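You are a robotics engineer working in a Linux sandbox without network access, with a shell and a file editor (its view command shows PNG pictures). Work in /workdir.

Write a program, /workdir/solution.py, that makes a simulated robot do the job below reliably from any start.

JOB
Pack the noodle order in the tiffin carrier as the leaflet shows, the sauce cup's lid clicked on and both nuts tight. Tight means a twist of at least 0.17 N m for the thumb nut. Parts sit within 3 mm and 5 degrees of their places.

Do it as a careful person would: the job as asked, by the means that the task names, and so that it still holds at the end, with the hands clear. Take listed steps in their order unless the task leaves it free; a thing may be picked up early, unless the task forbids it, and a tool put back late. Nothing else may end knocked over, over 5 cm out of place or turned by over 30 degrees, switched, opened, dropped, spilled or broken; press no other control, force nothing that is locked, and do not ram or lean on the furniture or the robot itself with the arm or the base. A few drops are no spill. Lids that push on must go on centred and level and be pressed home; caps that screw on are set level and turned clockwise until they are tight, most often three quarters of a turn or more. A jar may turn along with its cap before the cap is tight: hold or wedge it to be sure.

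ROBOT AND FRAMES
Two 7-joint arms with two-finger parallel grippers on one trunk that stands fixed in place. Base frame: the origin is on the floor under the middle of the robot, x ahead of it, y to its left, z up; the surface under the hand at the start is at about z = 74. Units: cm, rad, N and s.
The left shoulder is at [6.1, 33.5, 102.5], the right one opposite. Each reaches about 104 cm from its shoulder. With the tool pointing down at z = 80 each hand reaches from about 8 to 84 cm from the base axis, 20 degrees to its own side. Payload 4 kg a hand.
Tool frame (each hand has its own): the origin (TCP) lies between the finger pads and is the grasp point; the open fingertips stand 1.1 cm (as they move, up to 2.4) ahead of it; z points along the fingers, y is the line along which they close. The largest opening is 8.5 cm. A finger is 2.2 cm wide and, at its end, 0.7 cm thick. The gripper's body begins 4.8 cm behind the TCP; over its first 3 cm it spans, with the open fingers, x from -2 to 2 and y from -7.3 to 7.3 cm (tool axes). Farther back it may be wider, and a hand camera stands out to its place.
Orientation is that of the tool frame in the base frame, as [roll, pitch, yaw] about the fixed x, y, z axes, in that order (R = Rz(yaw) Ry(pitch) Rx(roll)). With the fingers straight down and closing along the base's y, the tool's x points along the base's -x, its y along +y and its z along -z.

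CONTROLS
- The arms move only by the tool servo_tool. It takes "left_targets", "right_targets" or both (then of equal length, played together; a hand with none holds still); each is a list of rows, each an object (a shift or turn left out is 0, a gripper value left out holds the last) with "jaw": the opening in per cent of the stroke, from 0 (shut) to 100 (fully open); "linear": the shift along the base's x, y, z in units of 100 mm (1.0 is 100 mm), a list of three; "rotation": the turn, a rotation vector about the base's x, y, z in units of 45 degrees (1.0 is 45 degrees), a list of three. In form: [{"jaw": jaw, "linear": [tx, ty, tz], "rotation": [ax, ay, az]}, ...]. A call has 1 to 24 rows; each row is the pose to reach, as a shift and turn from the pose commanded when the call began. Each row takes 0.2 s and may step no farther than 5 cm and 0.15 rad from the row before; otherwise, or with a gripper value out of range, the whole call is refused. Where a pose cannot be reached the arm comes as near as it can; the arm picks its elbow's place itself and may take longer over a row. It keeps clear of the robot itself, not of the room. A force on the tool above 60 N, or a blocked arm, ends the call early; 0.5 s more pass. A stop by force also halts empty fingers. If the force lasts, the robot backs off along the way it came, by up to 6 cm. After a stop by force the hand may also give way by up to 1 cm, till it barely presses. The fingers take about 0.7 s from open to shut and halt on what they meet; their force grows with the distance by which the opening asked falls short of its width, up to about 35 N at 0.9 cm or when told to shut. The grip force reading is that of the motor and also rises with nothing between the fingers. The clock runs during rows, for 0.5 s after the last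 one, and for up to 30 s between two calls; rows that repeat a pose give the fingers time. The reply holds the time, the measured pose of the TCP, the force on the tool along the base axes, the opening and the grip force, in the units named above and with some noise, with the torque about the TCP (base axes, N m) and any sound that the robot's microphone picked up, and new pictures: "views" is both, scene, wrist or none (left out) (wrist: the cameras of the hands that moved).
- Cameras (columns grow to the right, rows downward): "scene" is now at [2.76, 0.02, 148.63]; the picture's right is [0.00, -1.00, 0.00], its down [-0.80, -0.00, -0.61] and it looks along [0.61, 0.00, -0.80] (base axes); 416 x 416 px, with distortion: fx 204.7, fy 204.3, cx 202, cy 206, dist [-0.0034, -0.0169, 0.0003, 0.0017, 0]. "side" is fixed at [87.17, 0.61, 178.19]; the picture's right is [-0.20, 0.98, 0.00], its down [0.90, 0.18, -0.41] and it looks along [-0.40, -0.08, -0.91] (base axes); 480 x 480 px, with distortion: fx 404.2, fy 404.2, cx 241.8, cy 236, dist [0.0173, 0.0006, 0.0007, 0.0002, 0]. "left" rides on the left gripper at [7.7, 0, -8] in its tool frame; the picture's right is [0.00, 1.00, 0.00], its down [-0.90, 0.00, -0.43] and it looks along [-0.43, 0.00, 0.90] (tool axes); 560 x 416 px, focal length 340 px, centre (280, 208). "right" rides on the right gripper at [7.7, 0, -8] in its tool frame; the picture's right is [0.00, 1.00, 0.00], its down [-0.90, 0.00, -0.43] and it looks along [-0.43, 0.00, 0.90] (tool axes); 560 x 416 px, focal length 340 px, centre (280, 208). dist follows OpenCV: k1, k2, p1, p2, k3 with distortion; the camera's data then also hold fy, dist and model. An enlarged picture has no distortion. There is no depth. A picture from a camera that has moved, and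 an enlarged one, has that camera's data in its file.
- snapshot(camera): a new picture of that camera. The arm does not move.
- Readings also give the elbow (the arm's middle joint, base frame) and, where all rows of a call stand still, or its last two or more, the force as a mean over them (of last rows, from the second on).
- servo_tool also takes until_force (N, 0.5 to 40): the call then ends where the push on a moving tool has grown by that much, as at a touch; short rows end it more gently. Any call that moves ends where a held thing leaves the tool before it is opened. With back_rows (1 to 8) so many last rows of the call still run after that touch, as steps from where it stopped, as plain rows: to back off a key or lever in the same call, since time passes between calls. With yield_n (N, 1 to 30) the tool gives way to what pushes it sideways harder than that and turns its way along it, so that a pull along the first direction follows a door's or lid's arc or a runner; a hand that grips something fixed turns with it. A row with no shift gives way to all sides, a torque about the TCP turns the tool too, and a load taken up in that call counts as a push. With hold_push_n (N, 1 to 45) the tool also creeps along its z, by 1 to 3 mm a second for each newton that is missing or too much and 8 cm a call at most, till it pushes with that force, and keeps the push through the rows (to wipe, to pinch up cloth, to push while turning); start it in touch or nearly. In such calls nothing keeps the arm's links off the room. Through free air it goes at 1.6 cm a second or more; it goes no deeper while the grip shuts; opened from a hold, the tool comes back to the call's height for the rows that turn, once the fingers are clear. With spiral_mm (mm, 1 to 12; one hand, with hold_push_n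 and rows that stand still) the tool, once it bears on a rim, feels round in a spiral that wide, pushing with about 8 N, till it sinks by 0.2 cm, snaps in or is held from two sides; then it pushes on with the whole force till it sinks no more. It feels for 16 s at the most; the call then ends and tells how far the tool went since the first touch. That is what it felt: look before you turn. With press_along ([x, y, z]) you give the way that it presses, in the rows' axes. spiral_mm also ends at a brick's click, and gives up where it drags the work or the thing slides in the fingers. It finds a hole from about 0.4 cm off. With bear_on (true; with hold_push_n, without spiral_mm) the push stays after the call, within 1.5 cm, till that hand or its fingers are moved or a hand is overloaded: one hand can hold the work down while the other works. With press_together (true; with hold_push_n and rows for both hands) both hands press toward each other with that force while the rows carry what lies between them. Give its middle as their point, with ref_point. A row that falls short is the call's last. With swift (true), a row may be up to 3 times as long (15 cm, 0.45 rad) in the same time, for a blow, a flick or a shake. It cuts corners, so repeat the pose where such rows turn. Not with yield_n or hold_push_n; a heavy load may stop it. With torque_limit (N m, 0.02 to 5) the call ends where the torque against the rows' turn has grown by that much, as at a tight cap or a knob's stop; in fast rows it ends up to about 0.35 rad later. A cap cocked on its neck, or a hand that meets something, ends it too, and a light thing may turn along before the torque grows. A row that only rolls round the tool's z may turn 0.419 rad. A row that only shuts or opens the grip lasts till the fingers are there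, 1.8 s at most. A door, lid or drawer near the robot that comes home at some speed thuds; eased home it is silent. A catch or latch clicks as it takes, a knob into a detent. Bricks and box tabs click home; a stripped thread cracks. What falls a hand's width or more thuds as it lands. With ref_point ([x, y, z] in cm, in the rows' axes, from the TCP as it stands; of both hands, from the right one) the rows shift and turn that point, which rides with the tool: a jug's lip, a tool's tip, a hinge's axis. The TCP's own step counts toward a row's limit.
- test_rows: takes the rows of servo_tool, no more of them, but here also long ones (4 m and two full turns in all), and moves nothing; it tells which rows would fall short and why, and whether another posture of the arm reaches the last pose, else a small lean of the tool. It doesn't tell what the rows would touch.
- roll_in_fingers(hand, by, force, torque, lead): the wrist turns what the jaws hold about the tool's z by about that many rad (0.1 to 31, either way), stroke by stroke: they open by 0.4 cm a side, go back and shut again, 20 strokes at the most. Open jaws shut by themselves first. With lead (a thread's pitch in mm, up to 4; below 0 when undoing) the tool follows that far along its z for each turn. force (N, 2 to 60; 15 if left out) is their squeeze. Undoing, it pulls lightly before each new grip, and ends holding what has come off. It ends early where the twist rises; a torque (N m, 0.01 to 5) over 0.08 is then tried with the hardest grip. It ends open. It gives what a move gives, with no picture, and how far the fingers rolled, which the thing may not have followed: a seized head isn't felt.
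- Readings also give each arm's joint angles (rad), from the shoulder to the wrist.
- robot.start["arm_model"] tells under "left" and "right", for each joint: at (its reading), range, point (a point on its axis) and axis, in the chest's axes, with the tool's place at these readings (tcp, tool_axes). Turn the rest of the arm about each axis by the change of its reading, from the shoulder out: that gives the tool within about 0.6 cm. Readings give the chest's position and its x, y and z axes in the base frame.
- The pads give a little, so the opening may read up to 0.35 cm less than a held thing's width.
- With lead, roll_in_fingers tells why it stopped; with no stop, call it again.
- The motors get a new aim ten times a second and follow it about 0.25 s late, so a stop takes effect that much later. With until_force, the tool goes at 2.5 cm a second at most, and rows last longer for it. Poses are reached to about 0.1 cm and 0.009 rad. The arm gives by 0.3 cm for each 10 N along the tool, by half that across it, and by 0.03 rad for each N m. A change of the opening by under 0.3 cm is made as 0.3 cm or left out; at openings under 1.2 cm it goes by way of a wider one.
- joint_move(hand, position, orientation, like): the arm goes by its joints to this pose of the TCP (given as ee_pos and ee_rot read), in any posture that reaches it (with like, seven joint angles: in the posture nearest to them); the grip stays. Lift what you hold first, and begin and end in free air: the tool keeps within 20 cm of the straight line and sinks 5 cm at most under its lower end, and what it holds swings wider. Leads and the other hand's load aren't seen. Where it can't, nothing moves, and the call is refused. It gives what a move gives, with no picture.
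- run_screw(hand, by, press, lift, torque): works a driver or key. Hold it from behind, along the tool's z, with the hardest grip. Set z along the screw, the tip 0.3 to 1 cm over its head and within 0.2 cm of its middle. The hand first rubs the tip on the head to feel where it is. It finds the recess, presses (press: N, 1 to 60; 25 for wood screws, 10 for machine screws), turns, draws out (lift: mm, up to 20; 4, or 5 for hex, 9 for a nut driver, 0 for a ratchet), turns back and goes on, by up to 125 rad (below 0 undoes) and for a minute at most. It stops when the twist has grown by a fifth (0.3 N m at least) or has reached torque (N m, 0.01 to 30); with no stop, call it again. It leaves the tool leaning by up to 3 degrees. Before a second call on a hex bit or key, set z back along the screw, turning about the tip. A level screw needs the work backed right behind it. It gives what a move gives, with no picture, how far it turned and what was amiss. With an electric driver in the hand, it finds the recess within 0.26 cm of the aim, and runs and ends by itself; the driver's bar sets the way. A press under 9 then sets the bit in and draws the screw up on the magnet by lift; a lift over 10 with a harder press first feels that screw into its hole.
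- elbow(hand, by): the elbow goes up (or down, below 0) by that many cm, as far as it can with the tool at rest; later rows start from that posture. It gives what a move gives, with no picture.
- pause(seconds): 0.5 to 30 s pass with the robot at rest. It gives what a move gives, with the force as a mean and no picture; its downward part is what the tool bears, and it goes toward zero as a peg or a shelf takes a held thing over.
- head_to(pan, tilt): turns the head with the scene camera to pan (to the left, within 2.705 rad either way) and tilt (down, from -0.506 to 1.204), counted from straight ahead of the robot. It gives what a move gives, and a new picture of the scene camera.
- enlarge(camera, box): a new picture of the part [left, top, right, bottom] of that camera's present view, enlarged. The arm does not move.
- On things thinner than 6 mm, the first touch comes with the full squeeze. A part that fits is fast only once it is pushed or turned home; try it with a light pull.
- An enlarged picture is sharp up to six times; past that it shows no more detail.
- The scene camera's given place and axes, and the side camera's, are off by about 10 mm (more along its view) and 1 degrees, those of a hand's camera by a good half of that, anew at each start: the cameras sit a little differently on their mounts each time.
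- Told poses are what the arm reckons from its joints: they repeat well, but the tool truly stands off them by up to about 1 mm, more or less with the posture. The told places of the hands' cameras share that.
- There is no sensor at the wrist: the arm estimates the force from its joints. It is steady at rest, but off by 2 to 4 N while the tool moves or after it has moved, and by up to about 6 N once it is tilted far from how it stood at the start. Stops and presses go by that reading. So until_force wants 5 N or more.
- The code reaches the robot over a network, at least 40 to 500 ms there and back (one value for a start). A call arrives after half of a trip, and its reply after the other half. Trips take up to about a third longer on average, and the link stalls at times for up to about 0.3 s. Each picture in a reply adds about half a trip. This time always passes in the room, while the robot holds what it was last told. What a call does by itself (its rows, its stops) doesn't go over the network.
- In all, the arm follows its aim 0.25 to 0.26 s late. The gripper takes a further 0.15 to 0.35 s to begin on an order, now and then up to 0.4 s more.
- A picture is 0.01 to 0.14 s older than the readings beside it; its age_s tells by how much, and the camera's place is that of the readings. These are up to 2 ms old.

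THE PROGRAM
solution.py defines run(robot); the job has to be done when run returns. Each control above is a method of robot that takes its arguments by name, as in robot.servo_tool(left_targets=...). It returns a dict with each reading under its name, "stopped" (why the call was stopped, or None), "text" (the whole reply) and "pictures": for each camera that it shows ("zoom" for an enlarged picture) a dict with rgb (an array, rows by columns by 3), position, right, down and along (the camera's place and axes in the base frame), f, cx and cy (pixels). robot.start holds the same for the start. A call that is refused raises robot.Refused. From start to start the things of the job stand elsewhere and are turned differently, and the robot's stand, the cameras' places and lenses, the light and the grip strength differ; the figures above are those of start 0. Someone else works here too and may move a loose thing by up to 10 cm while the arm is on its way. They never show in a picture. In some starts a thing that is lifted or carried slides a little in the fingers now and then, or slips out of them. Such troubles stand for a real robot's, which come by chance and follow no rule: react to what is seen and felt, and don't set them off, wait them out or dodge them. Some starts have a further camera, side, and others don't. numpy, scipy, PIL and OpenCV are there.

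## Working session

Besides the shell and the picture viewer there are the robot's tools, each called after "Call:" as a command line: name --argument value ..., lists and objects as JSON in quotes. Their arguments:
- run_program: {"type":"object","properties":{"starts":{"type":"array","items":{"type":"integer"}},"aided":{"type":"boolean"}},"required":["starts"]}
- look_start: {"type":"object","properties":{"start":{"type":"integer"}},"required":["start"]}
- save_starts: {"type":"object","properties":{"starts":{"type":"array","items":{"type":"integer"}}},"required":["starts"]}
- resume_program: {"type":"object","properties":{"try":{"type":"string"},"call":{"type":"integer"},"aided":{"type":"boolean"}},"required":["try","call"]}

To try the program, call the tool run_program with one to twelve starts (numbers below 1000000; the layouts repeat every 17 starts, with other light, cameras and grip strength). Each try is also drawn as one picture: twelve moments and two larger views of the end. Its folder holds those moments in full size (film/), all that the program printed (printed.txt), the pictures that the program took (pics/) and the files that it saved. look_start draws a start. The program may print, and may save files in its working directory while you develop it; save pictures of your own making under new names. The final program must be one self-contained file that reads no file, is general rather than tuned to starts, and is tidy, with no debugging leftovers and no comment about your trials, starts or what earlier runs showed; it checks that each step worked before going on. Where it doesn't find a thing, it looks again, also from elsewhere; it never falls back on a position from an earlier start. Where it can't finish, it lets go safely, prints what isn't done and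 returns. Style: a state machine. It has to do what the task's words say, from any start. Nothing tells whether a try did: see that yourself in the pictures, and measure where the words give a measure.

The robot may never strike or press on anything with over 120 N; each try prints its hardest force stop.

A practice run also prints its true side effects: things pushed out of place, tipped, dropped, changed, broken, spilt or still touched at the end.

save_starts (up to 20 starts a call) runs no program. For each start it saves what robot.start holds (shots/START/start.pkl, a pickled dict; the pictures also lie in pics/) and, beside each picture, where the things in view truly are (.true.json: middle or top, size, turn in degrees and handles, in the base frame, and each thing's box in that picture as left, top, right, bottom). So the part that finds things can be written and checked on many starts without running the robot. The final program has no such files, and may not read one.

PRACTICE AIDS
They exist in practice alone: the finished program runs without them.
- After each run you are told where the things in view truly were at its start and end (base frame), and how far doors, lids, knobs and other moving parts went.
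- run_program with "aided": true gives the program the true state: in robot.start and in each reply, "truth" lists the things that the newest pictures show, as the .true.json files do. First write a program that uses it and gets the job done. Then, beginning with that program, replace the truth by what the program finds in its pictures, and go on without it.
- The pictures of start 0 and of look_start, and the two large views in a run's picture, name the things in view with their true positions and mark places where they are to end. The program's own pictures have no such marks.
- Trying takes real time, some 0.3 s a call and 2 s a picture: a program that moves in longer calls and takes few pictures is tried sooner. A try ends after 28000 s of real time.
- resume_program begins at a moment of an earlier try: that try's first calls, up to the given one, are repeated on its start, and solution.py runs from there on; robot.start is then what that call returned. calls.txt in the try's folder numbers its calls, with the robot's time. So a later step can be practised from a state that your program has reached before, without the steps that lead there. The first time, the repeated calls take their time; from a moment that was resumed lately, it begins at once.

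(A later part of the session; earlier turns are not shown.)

```bash
cd /workdir; cat dev/src/40_parts.py; cat dev/src/05_debug.py
```

```text
# ---------------------------------------------------------------- the parts
#
# Each part has its origin in the middle of its underside, z up and x along its length.

TABLE = 74.0
TABLETOP = np.array([(x, y, TABLE) for x in np.arange(40, 86, 1.5) for y in np.arange(-48, 42, 1.5)])
ROD_X, ROD_RADIUS, ROD_TOP = 6.8, 0.298, 19.3
BASE_TOP = 0.83
TIN_RADIUS, TIN_TOP, TIN_FLOOR, TIN_PITCH, EAR_TOP = 5.43, 5.2, 0.7, 4.8, 4.2
BALL_RADIUS, BALL_PITCH = 1.33, 2.54
CUP_TOP, CAP_TOP, NUT_TOP, NEST_TOP = 2.82, 1.0, 1.37, 2.95
BAR_TOP, GRIP_AXIS = 2.1, 6.22
LID_SEAT, HANDLE_SEAT = 15.0, 15.95
NUT_START, NUT_SEAT, THREAD_PITCH = 18.65, 18.05, 0.1
BOARD_TOP = 0.8

# Colours as View.tone gives them, and by how much they vary.
COLOURS = {
    'green': ((-0.24, -0.17, -0.33), (0.15, 0.13, 0.45)),
    'yellow': ((0.16, -0.50, -0.25), (0.08, 0.25, 0.35)),
    'red': ((0.48, -0.04, -0.75), (0.27, 0.09, 0.40)),
    'wood': ((0.26, -0.16, -0.40), (0.11, 0.10, 0.35)),
    'meat': ((0.12, -0.13, 0.00), (0.05, 0.06, 0.40)),
    'noodle': ((0.20, -0.65, 0.00), (0.08, 0.20, 0.45)),
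    'sauce': ((0.68, -0.26, -0.40), (0.30, 0.26, 0.40)),
    'orange': ((0.41, -0.47, 0.10), (0.15, 0.30, 0.30)),
    'cream': ((0.02, -0.09, 0.47), (0.07, 0.08, 0.20)),
    'white': ((0.02, -0.04, 0.42), (0.06, 0.06, 0.25)),
    'black': ((0.00, 0.00, -0.60), (0.05, 0.06, 0.42)),
    'paper': ((0.05, -0.09, 0.00), (0.03, 0.04, 0.30)),
}


def rim_outline(eye):
    return np.vstack([flank(ring((0, 0, 5.05), 5.28, 72, s), s * 0.147, eye) for s in SIDES])


def ear_outline(eye):
    ears = np.vstack([e for s in SIDES for e in (ring((s * ROD_X, 0, EAR_TOP), 0.45, 20),
                                                 tab(s, 5.9, 7.87, 1.05, EAR_TOP, 0.3, 8, eye))])
    return ears[~behind_drum(ears[:, :3], eye, 5.5, 5.3)]


def tin_outline(eye):
    return np.vstack([rim_outline(eye), ear_outline(eye)])


def rod_outline(eye, side, low, high, count):
    rod = line((side * ROD_X, 0, low), (side * ROD_X, 0, high), count)
    return np.vstack([flank(rod, s * ROD_RADIUS, eye) for s in SIDES])


def tip_outline(eye, side, length):
    axis = vec(side * ROD_X, 0, 0)
    chamfer = lathe([(ROD_RADIUS, ROD_TOP - length), (ROD_RADIUS, ROD_TOP - 0.17), (0.2, ROD_TOP)], 24, eye - axis)
    end = np.vstack([ring((0, 0, ROD_TOP), 0.2, 16), chamfer[chamfer[:, 2] > ROD_TOP - 0.2]])
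    return np.vstack([shifted(end, *axis), rod_outline(eye, side, ROD_TOP - length, ROD_TOP - 0.2, 14)])


def base_outline(eye):
    return np.vstack([ring((0, 0, BASE_TOP), 5.58, 48)] + [tab(s, 5.7, 8.08, 1.27, 0.78, 0.7, 5, eye) for s in SIDES])


def frame_outline(eye):
    return np.vstack([base_outline(eye)] + [rod_outline(eye, s, 1.5, 19, 16) for s in SIDES])


def handle_outline(eye):
    bar = np.vstack([e for s in SIDES for e in (ring((s * ROD_X, 0, BAR_TOP), 0.4, 16),
                                                tab(s, 3.6, 8.0, 1.19, BAR_TOP, 0.25, 10, eye))])
    bar = bar[~behind_rod(bar[:, :3], eye, (-3, 0, GRIP_AXIS), (3, 0, GRIP_AXIS), 0.85)]
    grip = line((-2, 0, GRIP_AXIS), (2, 0, GRIP_AXIS), 14)
    return np.vstack([bar] + [flank(grip, s * 0.79, eye) for s in SIDES])


def lid_rim_outline(eye):
    return lathe([(5.4, 0.57), (5.4, 0.8)], 80, eye)


def lid_outline(eye):
    return np.vstack([lid_rim_outline(eye), lathe([(1.03, 1.15), (1.03, 2.26)], 24, eye, 1)])


def cup_outline(eye):
    wall = lathe([(2.05, 0), (2.4, 2.7)], 32, eye)
    return np.vstack([ring((0, 0, CUP_TOP), 2.45, 48, -1), ring((0, 0, CUP_TOP), 2.31, 48, 1), wall[wall[:, 2] < 1]])


def cap_outline(eye):
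    return lathe([(2.75, 0), (2.75, 0.85), (2.68, CAP_TOP)], 60, eye)


def nut_outline(eye):
    return np.vstack([lathe([(1.2, 0), (1.2, 1.27), (1.1, NUT_TOP)], 40, eye, 1), ring((0, 0, NUT_TOP), 0.34, 10, 1)])


def skewer_outline(eye):
    centres = [vec(k * BALL_PITCH, 0, BALL_RADIUS) for k in (-1, 0, 1)]
    circle, pieces = ring((0, 0, 0), BALL_RADIUS, 36, -1), []
    for centre in centres:
        facing = turned(lean_between(UP, unit(eye - centre)))
        pieces.append(np.c_[circle[:, :3] @ facing.T + centre, circle[:, 3:6] @ facing.T, circle[:, 6]])
    ends = np.vstack([line((s * 4.0, 0, BALL_RADIUS), (s * 4.45, 0, BALL_RADIUS), 8) for s in SIDES])
    pieces.append(np.vstack([flank(ends, s * 0.15, eye) for s in SIDES]))
    for (k, edges), (other, centre) in itertools.product(enumerate(pieces), enumerate(centres)):
        if k != other:
            pieces[k] = pieces[k][~behind_rod(pieces[k][:, :3], eye, centre, centre, 1.1 * BALL_RADIUS)]
    return np.vstack(pieces)


def nest_outline(eye):
    return lathe(bun(2.62, NEST_TOP), 48, eye, -1)


def board_outline(eye):
    return np.vstack([tab(s, 0, 10, 4.25, BOARD_TOP, 0, 12, -UP) for s in SIDES])


def leaflet_face(across, up):
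    return vec(-9.65 + 13.4 * up, 21 * across, 26.5 * up)


def leaflet_outline(eye):
    corners = [leaflet_face(*corner) for corner in ((-1, 0.5), (-1, 0), (1, 0), (1, 0.5))]
    return np.vstack([line(a, b, 16) for a, b in zip(corners, corners[1:])])


def leaflet_skin():
    face = [leaflet_face(across, up) for across in np.linspace(-1, 1, 31) for up in np.linspace(0, 1, 22)]
    ends = [leaflet_face(s, up) + vec(back, 0, 0) for s in SIDES for up in np.linspace(0, 1, 22)
            for back in np.arange(1.5, 19.3 * (1 - up) + 1, 1.5)]
    return np.array(face + ends)


def disc(radius, z, x=0.0):
    return np.vstack([ring((x, 0, z), radius * share, count)[:, :3] for share, count in ((0.4, 3), (1, 7))])


class Shape:
    """What is known beforehand of a kind of part.

    Its patches tell where it has which colour, the first of them in its middle; one without is spotted
    by a ring. Its slack tells how far it may lie off level, where it can lie on the board. A food has
    a blend of colours in which it stands out.
    """

    def __init__(self, outline, hull, patches=(), cue=None, yaws=(0.0,), slack=(0, 0, 0), skin=None, blend=None):
        self.outline, self.hull, self.patches, self.cue, self.yaws = outline, np.array(hull), patches, cue, yaws
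        self.round, self.blend = len(yaws) == 1, blend
        self.slack = vec(0.4, 0.4, *slack, 0 if self.round else 0.07)
        self.skin = skin_of(self.hull) if skin is None else skin
        self.footprint = np.unique(skin_of(self.hull).round(1) * vec(1, 1, 0), axis=0)
        self.radius = float(np.linalg.norm(self.skin[:, :2], axis=1).max())
        self.height = float(self.skin[:, 2].max())


HALF_TURN = np.arange(20) * math.pi / 20
FRAME = Shape(frame_outline, [puck(5.58, 0, BASE_TOP), block((-8.1, -1.3, 0), (8.1, 1.3, 0.8))]
              + [puck(0.3, 0, ROD_TOP, s * ROD_X) for s in SIDES], cue=ring((0, 0, 0.6), 5.58, 24), yaws=HALF_TURN)
TIN = Shape(tin_outline, [puck(TIN_RADIUS, 0, TIN_TOP), block((-7.9, -1.1, 3.9), (7.9, 1.1, EAR_TOP))],
            cue=ring((0, 0, 5.05), 5.28, 24), yaws=HALF_TURN,
            skin=np.vstack([ring((0, 0, z), r, 40)[:, :3] for r, z in ((5.13, 5.1), (5.43, 5.1), (5.3, 3), (5.3, 1))]
                           + [tab(s, 5.4, 7.9, 1.1, EAR_TOP, 0, 3, -UP)[:, :3] for s in SIDES]))
SKEWER = Shape(skewer_outline, [block((-3.7, -1.3, 0), (3.7, 1.3, 2.6)), block((-4.6, -0.2, 1.1), (4.6, 0.2, 1.5))],
               [(np.vstack([disc(0.7, BALL_RADIUS, k * BALL_PITCH) for k in (-1, 0, 1)]), 'meat')],
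               yaws=HALF_TURN, slack=(0.4, 0, 0.15), blend=(2, -2, 0))
NEST = Shape(nest_outline, [puck(2.65, 0, NEST_TOP)], [(disc(1.7, 2.0), 'noodle')], slack=(0.4, 0, 0),
             blend=(0.5, 0.5, -1))
CUP = Shape(cup_outline, [puck(2.46, 0, CUP_TOP)], [(disc(1.2, 2.2), 'sauce')])
CAP = Shape(cap_outline, [puck(2.75, 0, CAP_TOP)], [(disc(1.9, 0.8), 'orange')])
LID = Shape(lid_outline, [puck(5.43, 0, 0.9), puck(1.0, 0, 2.4)],
            [(disc(0.45, 1.9), 'black'), (ring((0, 0, 0.8), 4.2, 12)[:, :3], 'cream')])
HANDLE = Shape(handle_outline, [block((-8, -1.2, 1.8), (8, 1.2, BAR_TOP)), block((-4.6, -1.2, 0), (4.6, 1.2, 1.8)),
                                block((-3.3, -0.8, BAR_TOP), (3.3, 0.8, 7.0))],
               [(line((-2, 0, GRIP_AXIS), (2, 0, GRIP_AXIS), 8)[:, :3], 'wood')], yaws=HALF_TURN)
NUT = Shape(nut_outline, [puck(1.2, 0, NUT_TOP)], [(disc(0.7, 0.8), 'black')])
BOARD = Shape(board_outline, [block((-10, -4.25, 0), (10, 4.25, 0.5))],
              [(np.vstack([disc(3, BOARD_TOP, x) for x in (-6, 0, 6)]), 'white')], yaws=HALF_TURN)
LEAFLET = Shape(leaflet_outline, [block((-9.65, -21, 0), (25, 21, 26.5))],
                [(np.array([leaflet_face(a, up) for a in np.linspace(-0.95, 0.95, 10) for up in (0.03, 0.2)]), 'paper')],
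                yaws=np.arange(-7, 8) * rad(4), skin=leaflet_skin())


class Part:
    """A thing on the table and where it was last seen."""

    def __init__(self, name, shape, pose=None):
        self.name, self.shape, self.pose = name, shape, pose
        self.packed = False

    def points(self):
        return self.pose(self.shape.skin)
import pickle, time as _time  #D
import numpy as _np  #D
_np.set_printoptions(precision=2, suppress=True, linewidth=170)  #D
_LOG = open('log.txt', 'w')  #D
_NOW = [0.0, 0]  #D
_T0 = _time.time()  #D
_TRUTH = {}  #D
def dbg(*a):  #D
    print('%4d %6.1f' % (_NOW[1], _NOW[0]), *a, *(['wall %d' % (_time.time() - _T0)] if a[0] == '==' else []), file=_LOG); _LOG.flush()  #D
def _note(name, r):  #D
    _NOW[1] += 1  #D
    _NOW[0] = r.get('time', _NOW[0])  #D
    if r.get('truth'): _TRUTH['now'] = r['truth']  #D
    return ' | '.join(l for l in r['text'].split('\n') if not (l.startswith(('time:', 'left_', 'right_', 'chest', 'head pan')) or 'joints allow' in l))  #D
_TAG = ['']  #D
def _keep(view, side, opening):  #D
    with open('views.pkl', 'ab') as f:  #D
        import cv2  #D
        pickle.dump(dict(call=_NOW[1], tag=_TAG[0], png=cv2.imencode('.png', view.rgb)[1], f=view.f, c=view.centre, side=side, opening=opening,  #D
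                         tool=(view.tool.p, view.tool.R), mount=(view.mount.p, view.mount.R), truth=_TRUTH.get('now')), f)  #D
_NAMES = {'frame': 'tiffin frame', 'skewer': 'meatball skewer', 'sauce cup': 'chilli sauce cup', 'handle': 'carrying handle', 'first nut': 'thumb nut', 'second nut': 'thumb nut'}  #D
def _truth(part, pose=None):  #D
    names, near = [_NAMES.get(part.name, part.name)], (pose or part.pose).p  #D
    for t in _TRUTH.get('now') or []:  #D
        if t['name'] in names and norm(vec(*t['centre']) - near) < 14: dbg('   TRUTH', t['name'], t['centre'], t['yaw'], t['tilt'], t['foot_top_z'])  #D
def _dump(J):  #D
    P = lambda q: q and (q.p.tolist(), q.R.tolist())  #D
    with open('states.pkl', 'ab') as f:  #D
        pickle.dump(dict(call=_NOW[1], time=_NOW[0], parts=[(P(p.pose), p.packed) for p in J.scene.parts], done=[s.done for s in J.steps],  #D
                         mounts=[P(a.mount) for a in J.arms], covered=J.scene.covered[ConvexHull(J.scene.covered).vertices].tolist() if len(J.scene.covered) else []), f)  #D
```

```bash
cd /workdir; cat dev/xlib.py; cat dev/x4.py; cat dev/h46.py | cut -c1-200; ls runs | tail -8; cat dev/src/60_plan.py | sed -n 1,120p
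```

```text
def probe(J, label=''):
    r = J.arms[0].robot.snapshot(camera='scene'); _note('snapshot', r)
    T = {t['name']: t for t in r['truth']}; f = T['tiffin frame']
    N = sorted([t for t in r['truth'] if t['name'] == 'thumb nut'], key=lambda t: t['centre'][1])
    rel = lambda n: '%4.1f %4.1f' % tuple(T[n]['centre'][i] - f['centre'][i] for i in (0, 1)) if n in T else '-'
    dbg('PROBE %-22s' % label, 'fr %s %s |' % (f['centre'][:2], f['yaw']), ' '.join('%s %4d %.1f' % ('RL'[k], n['yaw'], n['foot_top_z'][0]) for k, n in enumerate(N)),
        '| n %s c %s s %s' % (rel('noodle nest'), rel('chilli sauce cup'), rel('meatball skewer')), '| h %s/%s' % (T['carrying handle']['tilt'], T['carrying handle']['foot_top_z'][0]))
    return f['yaw'], [n['yaw'] for n in N]


class Nut:
    def __init__(self, J, side, fork):
        self.J = J; J.step = step = J.steps[-1 if side > 0 else -2]
        scene, nut = J.scene, step.part
        self.turner, self.holder = turner, holder = J.arms[::side]
        self.nut, self.fork = nut, fork
        hold, rod, place = HOLDS[NUT], scene.rod(step.side), J.place().p
        self.across = across = max((scene.frame.pose.yaw + flip for flip in EITHER_WAY),
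                     key=lambda yaw: min(turner.margin(over_nut(place, 19, yaw + s * SWING)) for s in SIDES))
        J.go(turner, over_nut(place, 20.7, across), STROKE)
        J.sight_carrier(turner)
        nut.pose = J.place().at_height(nut.pose.p[2])
        J.sight_nut(turner, 20.7, across - SWING)
        if fork:
            fork = scene.frame.pose @ Grip((-rod * ROD_X, 0, NUT_GRIP), hold.narrow, math.pi * (rod < 0), -0.5).pose
            J.travel(holder, fork.up(3), hold.narrow)
            holder.lower(fork.p)
        turner.lower(over_nut(nut.pose.p, NUT_GRIP).p)

    def grip(self, opening=0):
        hold = HOLDS[NUT]
        self.J.sight_nut(self.turner, NUT_GRIP, self.across + SWING)
        self.turner.grip(hold.width + 0.4, hold.width, opening, at=over_nut(self.nut.pose.p, NUT_GRIP, self.across + SWING))

    def turn(self, angle, rate=0.075, torque=None):
        arm = self.turner; before = arm.yaw_now()
        turns = np.linspace(0, angle, round(angle / rate) + 1)[1:][:24]
        s = arm.play([Pose(arm.pose.p, rz(-t) @ arm.pose.R) for t in turns], **(dict(torque_limit=torque) if torque else {}))
        return math.degrees(before - arm.yaw_now()), bool(s)

    def release(self):
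        self.turner.grip(HOLDS[NUT].narrow)

    def leave(self):
        for arm in (self.turner, self.holder)[:1 + self.fork]:
            arm.move(arm.pose.up(2.5))
        self.J.park(self.holder)

    def back_to(self, yaw):
        hold = HOLDS[NUT]
        for k in range(3):
            need = math.radians((yaw - probe(self.J, 'undo')[1][self.turner.sign > 0] + 90) % 360 - 90)
            if need < 0.15: break
            self.J.sight_nut(self.turner, NUT_GRIP, self.across - SWING)
            self.turner.grip(hold.width + 0.4, hold.width, 0, at=over_nut(self.nut.pose.p, NUT_GRIP, self.across - SWING))
            arm = self.turner; need = min(need, 1.55)
            arm.play([Pose(arm.pose.p, rz(t) @ arm.pose.R) for t in np.linspace(0, need, math.ceil(need / 0.38) + 1)[1:]])
            self.release()
        self.turner.follow(self.turner.path([over_nut(self.nut.pose.p, NUT_GRIP, self.across - SWING)]))


def at882(robot):
    J = resumed(robot); _NOW[1] = 882
    J.scene.move_carrier(upright((62.62, -6.4, 74), rad(-93)))
    J.arms[0].move(J.arms[0].pose.up(3))
    return J


def undo(N, n):
    hold, arm = HOLDS[NUT], N.turner
    for k in range(n):
        arm.follow(arm.path([over_nut(N.nut.pose.p, NUT_GRIP, N.across - SWING)], turn=0.135), hold.narrow)
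        arm.grip(hold.width + 0.4, hold.width, 0, at=over_nut(N.nut.pose.p, NUT_GRIP, N.across - SWING))
        arm.play([Pose(arm.pose.p, rz(t) @ arm.pose.R) for t in np.linspace(0, 1.56, 7)[1:]])
        N.release()
        if k < 2 or k == n - 1: probe(N.J, 'undone %d' % (k + 1))
    arm.follow(arm.path([over_nut(N.nut.pose.p, NUT_GRIP, N.across - SWING)]))


def roll(N, n, torque, more=1):
    arm = N.turner
    for k in range(n):
        N.grip()
        r = arm.call('roll_in_fingers', hand=arm.side, by=1.55, force=40, lead=1, torque=torque)
        N.release()
        probe(N.J, re.sub('fingers rolled: |strokes: |the twist at the wrist|to the torque asked for', '', _note('', r))); _NOW[1] -= 1
        if 'stopped:' in r['text']:
            more -= 1
            if more < 0: break


def own(N, n):
    for k in range(n):
        N.grip(); d, _ = N.turn(1.55, 0.19); N.release()
        probe(N.J, 'own %.0f' % d)

def run(robot):
    J = at882(robot)
    N = Nut(J, 1, True); probe(J, '== L undo'); undo(N, 7); N.leave()
    N = Nut(J, -1, True); probe(J, '== R on'); roll(N, 3, 0.25); own(N, 1)
    probe(J, '== R undo'); undo(N, 2); roll(N, 5, 0.25); undo(N, 8); N.leave()
    N = Nut(J, 1, True); probe(J, '== L on'); own(N, 7); roll(N, 10, 0.25, 2); own(N, 2)
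    probe(J, 'end')
_STATE = {'call': 726, 'time': 1502.5, 'parts': [(([62.42856126336558, -6.604756453757179, 89.01008599217874], [[-0.9999942082442824, 0.003401617737662341, 1.5287810077722806e-10], [-0.003401617355113

def resumed(robot):
    J = Job(robot); P = lambda q: q and Pose(q[0], Rotation.from_matrix(np.array(q[1])).as_matrix())
    for part, (pose, packed) in zip(J.scene.parts, _STATE['parts']): part.pose, part.packed = P(pose), packed
    for step, done in zip(J.steps, _STATE['done']): step.done = done
    for arm, m in zip(J.arms, _STATE['mounts']): arm.mount, arm.calibrated, arm.pad_jobs = P(m), True, []
    J.scene.covered = np.array(_STATE['covered']); _NOW[1] = _STATE['call']
    return J

031_start46
031_start48
031_start49
031_start51
032_start46
033_start46
034_start46
035_start46


# ---------------------------------------------------------------- ways to hold the parts

ALL_ROUND = np.arange(24) * TURN / 24
EITHER_WAY = (0.0, math.pi)
PITCHES = (0.0, 0.35, -0.35, 0.55, -0.55, 0.75, -0.75)


class Grip:
    """A pose of the tool in a part's axes, in which the fingertips reach down to a given point."""

    def __init__(self, point, width, yaw=0.0, pitch=0.0, packs=True):
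        axes = rz(yaw) @ DOWN @ turned([0, pitch, 0])
        tip = vec(-0.65 * np.sign(pitch), 0, tips_ahead(width))
        self.pose = Pose(vec(*point) + 0.45 * abs(math.sin(pitch)) * UP - axes @ tip, axes)
        self.packs = packs
        self.effort = abs(pitch) * (5 if pitch > 0 else 9)      # a low camera sees the part badly

    def rolled(self, angle, height):
        """This grip, swung about a level bar that runs along the part at this height."""
        self.pose = Pose(height * UP, turned([angle, 0, 0])) @ self.pose.up(-height)
        self.effort += 5 * abs(angle)
        return self


class Hold:
    """How a kind of part is held: its width in the fingers, the opening asked, its grips, and how it may slide."""

    def __init__(self, width, squeeze, grips, play):
        self.width, self.squeeze, self.grips, self.play = width, squeeze, grips, vec(*play)
        self.narrow, self.wide = width + 0.95, width + 2.3

    def fits(self, arm):
        """Whether the fingers have the part between them."""
        return max(0.12, self.width - 0.45) < arm.opening < self.width + 0.45 and arm.grip_force > 1.2

    def close(self, arm):
        """Shuts the fingers on the part, in small steps on one that is delicate. Tells whether they hold it."""
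        if not self.squeeze:
            arm.grip(0)
            return self.fits(arm)
        for opening in (self.squeeze, self.squeeze - 0.17):
            arm.grip(opening + 0.94, opening + 0.63, opening + 0.32, opening)
            if self.fits(arm):
                return True
        return False


def round_hold(width, squeeze, tips, steepest=0.0):
    grips = [Grip((0, 0, tips), width, 0, pitch, abs(pitch) <= steepest) for pitch in PITCHES]
    return Hold(width, squeeze, grips, (0.3, 0.05, 0.2, 0.01, 0.04, 0))


HOLDS = {
    FRAME: Hold(0.58, 0, [Grip((ROD_X, 0, 14.8), 0.58, s * math.pi / 2, pitch) for pitch in PITCHES[:3] for s in SIDES],
                (0, 0, 0.2, 0.02, 0.04, 0.05)),
    TIN: Hold(0.48, 0, [Grip(5.16 * heading(math.pi / 2 + off) + 2 * UP, 0.48, off + flip, pitch, not (off or pitch))
                        for pitch in PITCHES for off in (0, 0.45, -0.45, 0.9, -0.9) for flip in EITHER_WAY],
              (0.03, 0.02, 0.3, 0.006, 0.04, 0.05)),
    SKEWER: Hold(2.6, 2.48, [Grip((0, 0, 0.95), 2.56, s * 0.32, pitch, not pitch) for pitch in PITCHES for s in SIDES],
                 (0.3, 0.08, 0.2, 0, 0.05, 0.05)),
    HANDLE: Hold(1.57, 0, [Grip((0, 0, 4.4), 1.57, 0, pitch, abs(pitch) < 0.4) for pitch in PITCHES]
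                 + [Grip((0, 0, 4.4), 1.57, packs=abs(roll) < 0.4).rolled(roll, GRIP_AXIS) for roll in PITCHES[1:5]],
                 (0.3, 0.04, 0.2, 0.03, 0.04, 0.01)),
    NEST: round_hold(5.15, 5.04, 1.0), CUP: round_hold(4.8, 4.5, 1.1), CAP: round_hold(5.47, 5.2, 0.2),
    LID: round_hold(2.03, 0, 1.15, 0.35), NUT: round_hold(2.35, 0, 0.3),
}


# ---------------------------------------------------------------- room to move

ENTRY = TABLE + ROD_TOP + 1.3        # the height at which a part passes over the rods


class Body:
    """The room that a hand takes up, with what it carries."""

    def __init__(self, opening, load=None, held=None):
        self.solids = [(gripper_hull(opening), Pose((0, 0, 0)))] + ([(load.hull, held)] if load else [])

    def gap(self, pose, points):
        return min(gap(hull, pose @ offset, points) for hull, offset in self.solids)

    def lowest(self, pose):
        return min(lowest(hull, pose @ offset) for hull, offset in self.solids)


def route(arm, goal, body, points, floor):
    """Rows that lead up, across with the body above the floor, and down to the goal."""

    def climb(pose, extra, inward):
        """The highest pose in reach above this one, and the nearest one from which to cross."""
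        height = pose.p[2] + max(0.0, floor + extra - body.lowest(pose))
        while pose.p[2] < height - 0.01 and arm.stretch(pose.up(1)) > 0.5:
            pose = pose.at_height(min(height, pose.p[2] + 1))
        inwards = -heading(bearing(arm.wrist_of(pose)))
        options = [pose.at_height(height).moved(by * inwards) for by in range(inward, 30)]
        return pose, next((option for option in options if arm.stretch(option) > 0.3), options[0])

    def passable(rows, wanted):
        return all(arm.stretch(row) > -0.2 for row in rows) and all(body.gap(row, points) > wanted for row in rows)

    if norm((goal.p - arm.pose.p)[:2]) < 6 and abs(arm.wound_yaw(goal) - arm.yaw_now()) < 0.4:
        if passable(arm.path([goal], 1.0), min(1.5, body.gap(arm.pose, points), body.gap(goal, points)) - 0.2):
            return arm.path([goal], 2.0)
    for extra, inward in ((0, 0), (3, 0), (0, 10), (7, 0), (4, 12), (0, 20), (9, 12), (9, 22), (16, 12)):
        (top, start), (over, end) = climb(arm.pose, extra, inward), climb(goal, extra, inward)
        goals = [top, start, end, over, goal]
        wanted = min(1.2, body.gap(top, points) - 0.1, body.gap(over, points) - 0.1)
        crossing = arm.path(goals[:4], 2.0, unwind=end)[len(arm.path(goals[:1], 2.0)) - 1:]
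        if passable(crossing, wanted):
            return arm.path(goals, unwind=end)
    raise Setback('the %s arm has no free way' % arm.side)


def viewpoints(arm, target, distance, points):
    """Poses from which the camera has the target in the middle of its picture, each with its awkwardness."""
    body, found = Body(STROKE), []
    for pitch, yaw in itertools.product((0, 0.25, -0.25, 0.5, -0.5), ALL_ROUND):
```

```bash
cd /workdir; grep -h "roll_" runs/035*/log.txt | cut -c1-330 | tail -12; cat dev/nc.py; cat dev/ct.py
```

```text
 946 1872.1 r roll_ [ 62.28 -13.16  94.63] yaw -82.1 lean [-0.23  0.  ] F [ 0.05 -0.2   1.88] Tz -0.04 op 3.51 0.1 q467 1.03 1.35 1.23 q123 0.2 0.8 -0.3 sw 15 fingers rolled: 0.942 | strokes: 2 | stopped: the twist at the wrist rose to the torque asked for
 953 1892.3 r roll_ [ 62.31 -13.23  94.87] yaw -53.5 lean [0.04 0.14] F [-1.05 -0.06  1.92] Tz 0.00 op 3.55 0.0 q467 1.02 1.38 1.69 q123 0.1 0.8 -0.4 sw 20 fingers rolled: 0.035 | strokes: 2 | stopped: the twist at the wrist rose to the torque asked for
 979 1942.2 r roll_ [ 62.21 -13.21  94.84] yaw -134.8 lean [-0.15  0.02] F [-1.15 -0.97  2.02] Tz 0.02 op 3.51 0.1 q467 1.02 1.39 0.22 q123 0.1 0.8 -0.5 sw 25 fingers rolled: 1.553 | strokes: 2
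 986 1964.1 r roll_ [ 62.24 -13.2   94.68] yaw -53.5 lean [0.08 0.18] F [-0.47  0.63  2.23] Tz 0.10 op 3.55 0.0 q467 1.02 1.45 1.52 q123 0.0 0.9 -0.8 sw 39 fingers rolled: 0.017 | strokes: 2 | stopped: the twist at the wrist rose to the torque asked for
 993 1982.3 r roll_ [ 62.3  -13.3   94.87] yaw -53.7 lean [-0.08 -0.18] F [-1.92 -0.39  1.31] Tz -0.05 op 3.51 0.0 q467 1.02 1.44 1.52 q123 0.0 0.9 -0.8 sw 38 fingers rolled: 0.035 | strokes: 2 | stopped: the twist at the wrist rose to the torque asked for
1100 2195.9 l roll_ [62.96  0.29 94.83] yaw 45.0 lean [ 0.15 -0.02] F [-0.71 -0.46 -0.12] Tz 0.04 op 3.59 0.0 q467 0.64 1.54 1.77 q123 0.5 1.0 -0.2 sw -12 fingers rolled: 1.553 | strokes: 2
1107 2212.2 l roll_ [62.91  0.26 94.78] yaw 44.9 lean [-0.15 -0.31] F [1.15 1.2  0.49] Tz -0.02 op 3.55 0.3 q467 0.67 1.53 1.75 q123 0.4 1.0 -0.3 sw -15 fingers rolled: 1.553 | strokes: 2
1114 2228.1 l roll_ [62.91  0.25 94.76] yaw 45.3 lean [ 0.22 -0.27] F [-0.1   1.09  0.69] Tz -0.04 op 3.63 0.1 q467 0.65 1.54 1.74 q123 0.4 1.0 -0.3 sw -15 fingers rolled: 1.553 | strokes: 2
1121 2245.3 l roll_ [62.95  0.29 94.87] yaw 45.1 lean [ 0.22 -0.35] F [-0.55 -0.15  1.3 ] Tz -0.06 op 3.63 0.1 q467 0.65 1.54 1.74 q123 0.4 1.0 -0.3 sw -16 fingers rolled: 1.553 | strokes: 2
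1128 2267.8 l roll_ [62.95  0.27 94.81] yaw 104.2 lean [-0.12  0.  ] F [-0.46  0.78  0.81] Tz 0.03 op 3.63 0.1 q467 0.65 1.54 0.77 q123 0.5 1.0 -0.1 sw -7 fingers rolled: 0.297 | strokes: 2 | stopped: the twist at the wrist rose to the torque asked for
1135 2292.8 l roll_ [62.96  0.35 94.8 ] yaw 71.7 lean [ 0.7  -0.27] F [-0.47 -0.42 -0.01] Tz -0.07 op 3.63 0.0 q467 0.65 1.54 1.30 q123 0.5 1.0 -0.2 sw -12 fingers rolled: 1.292 | strokes: 2 | stopped: the twist at the wrist rose to the torque asked for
1142 2314.2 l roll_ [62.93  0.33 94.89] yaw 103.0 lean [-0.03 -0.39] F [0.53 0.37 0.25] Tz 0.09 op 3.63 0.0 q467 0.67 1.52 0.78 q123 0.5 0.9 -0.1 sw -8 fingers rolled: 0.384 | strokes: 2 | stopped: the twist at the wrist rose to the torque asked for
# total rotation of each nut relative to the frame, at every view near the end
import pickle,sys,re,numpy as np
def views(run):
    f=open('/workdir/runs/%s/views.pkl'%run,'rb')
    while True:
        try: yield pickle.load(f)
        except EOFError: return
for run in sys.argv[1:]:
    on=False;S=[[],[]]
    for v in views(run):
        on=on or v['tag'].startswith('TIGHTEN')
        if not on or not v['truth']: continue
        N=sorted([t for t in v['truth'] if t['name']=='thumb nut'],key=lambda t:t['centre'][1]);f=[t for t in v['truth'] if t['name']=='tiffin frame']
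        if len(N)<2 or not f: continue
        for k in(0,1): S[k].append(N[k]['yaw']-f[0]['yaw'])
    out=[]
    for k in(0,1):
        y=np.array(S[k]);t=np.r_[0,np.cumsum((-np.diff(y)+40)%360-40)];u=[int(a) for a,b in zip(t,np.r_[t[1:],1e9]) if b-a>6]
        out.append('%s start %4d %s'%('RL'[k],(y[0]+180)%360-180,u[-5:]))
    print(run[-2:],' | '.join(out))
# contents timeline relative to the frame
import pickle,sys,math
def views(run):
    f=open('/workdir/runs/%s/views.pkl'%run,'rb')
    while True:
        try: yield pickle.load(f)
        except EOFError: return
for run in sys.argv[1:]:
    print(run);last=None;prev=0;on=False
    for v in views(run):
        on=on or v['tag'].startswith('CHECK tiffin lid')
        if not on: continue
        T={t['name']:t for t in v['truth'] or []}
        if not all(k in T for k in('tiffin frame','noodle nest','chilli sauce cup','meatball skewer')): continue
        f=T['tiffin frame']
        k=[T[n]['centre'][i]-f['centre'][i] for n in('meatball skewer','noodle nest','chilli sauce cup') for i in(0,1)]
        if last is None or max(abs(a-b) for a,b in zip(k,last))>.16:
            print(' ',prev,'-',v['call'],v['tag'][:14],'frame',f['centre'][:2],f['yaw'],f['tilt'],'|',' '.join('%.1f'%x for x in k),'sk yaw',T['meatball skewer']['yaw']); last=k
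        prev=v['call']
```

```bash
cd /workdir; grep -h "PROBE" runs/035*/log.txt | cut -c13-200; grep -h "PROBE" runs/034*/log.txt | cut -c13-200 | head -70
```

```text
PROBE == L undo              fr [62.6, -6.4] 87.0 | R   28 92.0 L  121 92.0 | n - c - s - | h 0/89.9
PROBE undone 1               fr [62.6, -6.4] 87.0 | R   28 92.0 L -158 92.0 | n - c - s - | h 0/89.9
PROBE undone 2               fr [62.6, -6.4] 87.0 | R   28 92.0 L  -69 92.1 | n - c - s - | h 0/89.9
PROBE undone 7               fr [62.6, -6.4] 88.0 | R   29 92.0 L   20 92.2 | n - c - s - | h 1/89.8
PROBE == R on                fr [62.6, -6.4] 88.0 | R   29 92.0 L   20 92.2 | n - c - s - | h 1/89.8
PROBE 0.942 | 2 | stopped:  rose  fr [62.6, -6.4] 87.0 | R   -9 91.9 L   20 92.2 | n - c - s - | h 1/89.8
PROBE 0.035 | 2 | stopped:  rose  fr [62.6, -6.4] 87.0 | R  -11 91.9 L   20 92.2 | n - c - s - | h 1/89.8
PROBE own 89                 fr [62.6, -6.4] 87.0 | R  -14 91.9 L   21 92.2 | n - c - s - | h 1/89.8
PROBE == R undo              fr [62.6, -6.4] 87.0 | R  -14 91.9 L   21 92.2 | n - c - s - | h 1/89.8
PROBE undone 1               fr [62.6, -6.4] 87.0 | R   -8 91.9 L   22 92.2 | n - c - s - | h 1/89.8
PROBE undone 2               fr [62.6, -6.4] 87.0 | R   57 92.0 L   22 92.2 | n - c - s - | h 1/89.8
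PROBE 1.553 | 2              fr [62.6, -6.4] 87.0 | R  -10 91.9 L   22 92.2 | n - c - s - | h 1/89.8
PROBE 0.017 | 2 | stopped:  rose  fr [62.6, -6.4] 87.0 | R  -14 91.9 L   22 92.2 | n - c - s - | h 1/89.8
PROBE 0.035 | 2 | stopped:  rose  fr [62.6, -6.4] 87.0 | R  -15 91.9 L   23 92.2 | n - c - s - | h 1/89.8
PROBE undone 1               fr [62.6, -6.4] 87.0 | R  -13 91.9 L   24 92.2 | n - c - s - | h 1/89.8
PROBE undone 2               fr [62.6, -6.4] 87.0 | R  -11 91.9 L   25 92.2 | n - c - s - | h 1/89.8
PROBE undone 8               fr [62.6, -6.5] 88.0 | R   94 92.1 L   25 92.2 | n - c - s - | h 0/89.9
PROBE == L on                fr [62.6, -6.5] 88.0 | R   94 92.1 L   25 92.2 | n - c - s - | h 0/89.9
PROBE own 89                 fr [62.6, -6.5] 88.0 | R   94 92.1 L  -64 92.2 | n - c - s - | h 0/89.9
PROBE own 89                 fr [62.6, -6.5] 87.0 | R   94 92.1 L -152 92.1 | n - c - s - | h 0/89.9
PROBE own 89                 fr [62.6, -6.5] 87.0 | R   94 92.1 L  119 92.1 | n - c - s - | h 0/89.9
PROBE own 89                 fr [62.6, -6.5] 87.0 | R   94 92.1 L   30 92.1 | n - c - s - | h 0/89.9
PROBE own 89                 fr [62.6, -6.5] 87.0 | R   94 92.1 L  -60 92.1 | n - c - s - | h 0/89.9
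PROBE own 89                 fr [62.6, -6.5] 87.0 | R   94 92.1 L -148 92.0 | n - c - s - | h 0/89.9
PROBE own 89                 fr [62.6, -6.5] 87.0 | R   94 92.1 L  122 92.0 | n - c - s - | h 0/89.9
PROBE 1.553 | 2              fr [62.6, -6.5] 87.0 | R   94 92.1 L   34 92.0 | n - c - s - | h 0/89.9
PROBE 1.553 | 2              fr [62.6, -6.5] 87.0 | R   94 92.1 L  -55 92.0 | n - c - s - | h 0/89.8
PROBE 1.553 | 2              fr [62.6, -6.5] 87.0 | R   94 92.1 L -136 91.9 | n - c - s - | h 1/89.8
PROBE 1.553 | 2              fr [62.6, -6.5] 87.0 | R   94 92.1 L  155 91.9 | n - c - s - | h 1/89.8
PROBE 0.297 | 2 | stopped:  rose  fr [62.6, -6.5] 87.0 | R   94 92.1 L  141 91.9 | n - c - s - | h 1/89.8
PROBE 1.292 | 2 | stopped:  rose  fr [62.6, -6.5] 87.0 | R   94 92.1 L  110 91.9 | n - c - s - | h 1/89.8
PROBE 0.384 | 2 | stopped:  rose  fr [62.6, -6.5] 87.0 | R   93 92.1 L  106 91.9 | n - c - s - | h 1/89.8
PROBE own 89                 fr [62.6, -6.5] 87.0 | R   93 92.1 L  103 91.9 | n - c - s - | h 1/89.8
PROBE own 89                 fr [62.6, -6.5] 87.0 | R   93 92.1 L  102 91.9 | n - c - s - | h 1/89.8
PROBE end                    fr [62.6, -6.5] 87.0 | R   93 92.1 L  102 91.9 | n - c - s - | h 1/89.8
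PROBE == torque 0.18         fr [62.6, -6.4] 87.0 | R   28 92.0 L  121 92.0 | n - c - s - | h 0/89.9
PROBE                        fr [62.6, -6.4] 87.0 | R   28 92.0 L  109 92.0 | n - c - s - | h 0/89.9
PROBE undo                   fr [62.6, -6.4] 87.0 | R   28 92.0 L  109 92.0 | n - c - s - | h 0/89.9
PROBE undo                   fr [62.6, -6.4] 87.0 | R   29 92.0 L  121 92.0 | n - c - s - | h 0/89.9
PROBE == torque 0.25         fr [62.6, -6.4] 87.0 | R   29 92.0 L  121 92.0 | n - c - s - | h 0/89.9
PROBE                        fr [62.6, -6.4] 87.0 | R   29 92.0 L   85 92.0 | n - c - s - | h 0/89.9
PROBE undo                   fr [62.6, -6.4] 87.0 | R   29 92.0 L   85 92.0 | n - c - s - | h 0/89.9
PROBE undo                   fr [62.6, -6.4] 87.0 | R   29 92.0 L  112 92.0 | n - c - s - | h 0/89.9
PROBE undo                   fr [62.6, -6.4] 87.0 | R   29 92.0 L  121 92.0 | n - c - s - | h 0/89.9
PROBE == torque None         fr [62.6, -6.4] 87.0 | R   29 92.0 L  121 92.0 | n - c - s - | h 0/89.9
PROBE                        fr [62.6, -6.4] 87.0 | R   30 92.0 L  105 92.0 | n - c - s - | h 0/89.9
PROBE end                    fr [62.6, -6.4] 87.0 | R   30 92.0 L  105 92.0 | n - c - s - | h 0/89.9
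```

```bash
cd /workdir; grep -h "roll_" runs/*/log.txt | sed 's/.*fingers rolled: [-0-9.]*//' | sed 's/[0-9.]\+/N/g' | sort | uniq -c | sort -rn | cut -c1-260 | head; grep -h roll runs/035*/calls.txt | head -3 | cut -c1-300; cat dev/src/55_scene.py | sed -n 1,60p
```

```text
     30  | strokes: N
     11  | strokes: N | stopped: the twist at the wrist rose to the torque asked for
      7  | strokes: N | stopped: the grip shut on nothing
      6  | strokes: N | stopped: it turns too hard, or the strokes slip, at about N N m
946 1872.1 s roll_in_fingers
953 1892.3 s roll_in_fingers
979 1942.2 s roll_in_fingers


# ---------------------------------------------------------------- the table

class Scene:
    """The things on the table, in the order in which they are best told apart."""

    LOW, HIGH = vec(28, -60), vec(97, 52)

    def __init__(self):
        self.lid, self.frame = Part('tiffin lid', LID), Part('frame', FRAME)
        self.tins = [Part(colour + ' tin', TIN) for colour in ('green', 'yellow', 'red')]
        self.leaflet, self.handle = Part('leaflet', LEAFLET), Part('handle', HANDLE)
        self.cup, self.cap = Part('sauce cup', CUP), Part('cup lid', CAP)
        self.nest, self.skewer = Part('noodle nest', NEST), Part('skewer', SKEWER)
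        self.nuts = [Part('first nut', NUT), Part('second nut', NUT)]
        self.parts = [self.lid, *self.tins, self.frame, self.leaflet, self.handle, self.cup, self.cap,
                      self.nest, self.skewer, *self.nuts, Part('board', BOARD)]
        self.phantoms = []       # places where a close look has twice shown nothing
        self.covered = np.zeros((0, 2))      # where things have stood, so that there is table

    def known(self, *without):
        return [part for part in self.parts if part.pose is not None and part not in without]

    def points(self, *without):
        return np.vstack([np.zeros((0, 3))] + [part.points() for part in self.known(*without)])

    def carrier(self):
        return [self.frame] + [part for part in self.parts if part.packed]

    def carrier_shape(self):
        """The frame as it looks with what is packed so far."""
        tins = [tin for tin in self.tins if tin.packed]
        if not tins:
            return FRAME
        height = BASE_TOP + TIN_PITCH * (len(tins) - 1)
        layers = [(partial(rod_outline, side=s, low=height + TIN_TOP, high=ROD_TOP - 0.2, count=12), (0, 0, 0))
                  for s in SIDES] + [(ear_outline, (0, 0, height))]
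        if self.handle.packed:
            layers = [(handle_outline, (0, 0, HANDLE_SEAT))]
            layers += [(nut_outline, self.frame.pose.inv()(nut.pose.p)) for nut in self.nuts if nut.packed]
        layers.append((lid_rim_outline, (0, 0, LID_SEAT)) if self.lid.packed else (rim_outline, (0, 0, height)))

        def outline(eye):
            return np.vstack([shifted(layer(eye - place), *place) for layer, place in layers])
        return Shape(outline, FRAME.hull, cue=shifted(TIN.cue, 0, 0, height), yaws=HALF_TURN)

    def carrier_hull(self):
        """The room that the packed parts fill, in the frame's axes."""
        hull = [puck(TIN_RADIUS, 0, BASE_TOP + TIN_PITCH * sum(tin.packed for tin in self.tins) + 0.4)]
        if self.handle.packed:
            hull += [block((-8, -1.2, HANDLE_SEAT), (8, 1.2, 20)), block((-3.3, -0.8, 20), (3.3, 0.8, 23))]
        return np.array(hull)

    def move_carrier(self, pose):
        """Notes where the frame stands now, and with it all that is packed."""
        old = self.frame.pose or pose
        change = upright(pose.p, old.yaw + wrap(pose.yaw - old.yaw, math.pi)) @ old.inv()
        for part in self.carrier():
            part.pose = change @ (part.pose or pose)
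```

```bash
cd /workdir; grep "too hard" runs/*/log.txt | sed 's/lean.*fingers rolled/ /' | cut -c1-220; grep -n "roll_in" dev/src_028/*.py dev/src_old/*.py dev/*.py | cut -c1-200 | head
```

```text
runs/028_start2/log.txt: 324  681.8 r roll_ [63.57 -0.21 95.26] yaw -100.4  : 8.796 | strokes: 7 | stopped: it turns too hard, or the strokes slip, at about 0.44 N m
runs/028_start3/log.txt: 350  752.2 r roll_ [60.4   2.85 95.28] yaw -104.2  : 6.754 | strokes: 7 | stopped: it turns too hard, or the strokes slip, at about 0.38 N m
runs/028_start3/log.txt: 377 1005.5 r roll_ [ 55.78 -10.41  95.26] yaw -129.4  : 15.062 | strokes: 9 | stopped: it turns too hard, or the strokes slip, at about 0.52 N m
runs/028_start6/log.txt: 327  688.0 l roll_ [62.62  3.45 95.37] yaw 146.1  : 6.336 | strokes: 5 | stopped: it turns too hard, or the strokes slip, at about 0.22 N m
runs/028_start8/log.txt: 315  692.5 r roll_ [55.48 11.07 95.41] yaw 97.1  : 6.65 | strokes: 5 | stopped: it turns too hard, or the strokes slip, at about 0.37 N m
runs/034_start46/log.txt: 939 1836.8 l roll_ [62.94  0.42 94.89] yaw 105.6  : 0.489 | strokes: 2 | stopped: it turns too hard, or the strokes slip, at about 0.25 N m
runs/034_start46/log.txt: 940 1836.8 NOTE turned 27 in 13.1 s z 94.89 op 3.63 fingers rolled: 0.489 | strokes: 2 | stopped: it turns too hard, or the strokes slip, at about 0.25 N m
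dev/src_028/20_arm.py:161:        return 'stopped:' in self.call('roll_in_fingers', hand=self.side, by=angle, lead=0.7)['text']
dev/x3.py:10:            r = arm.call('roll_in_fingers', hand=arm.side, by=1.5, force=40, lead=1, **(dict(torque=torque) if torque else {}))
dev/xlib.py:85:        r = arm.call('roll_in_fingers', hand=arm.side, by=1.55, force=40, lead=1, torque=torque)
```

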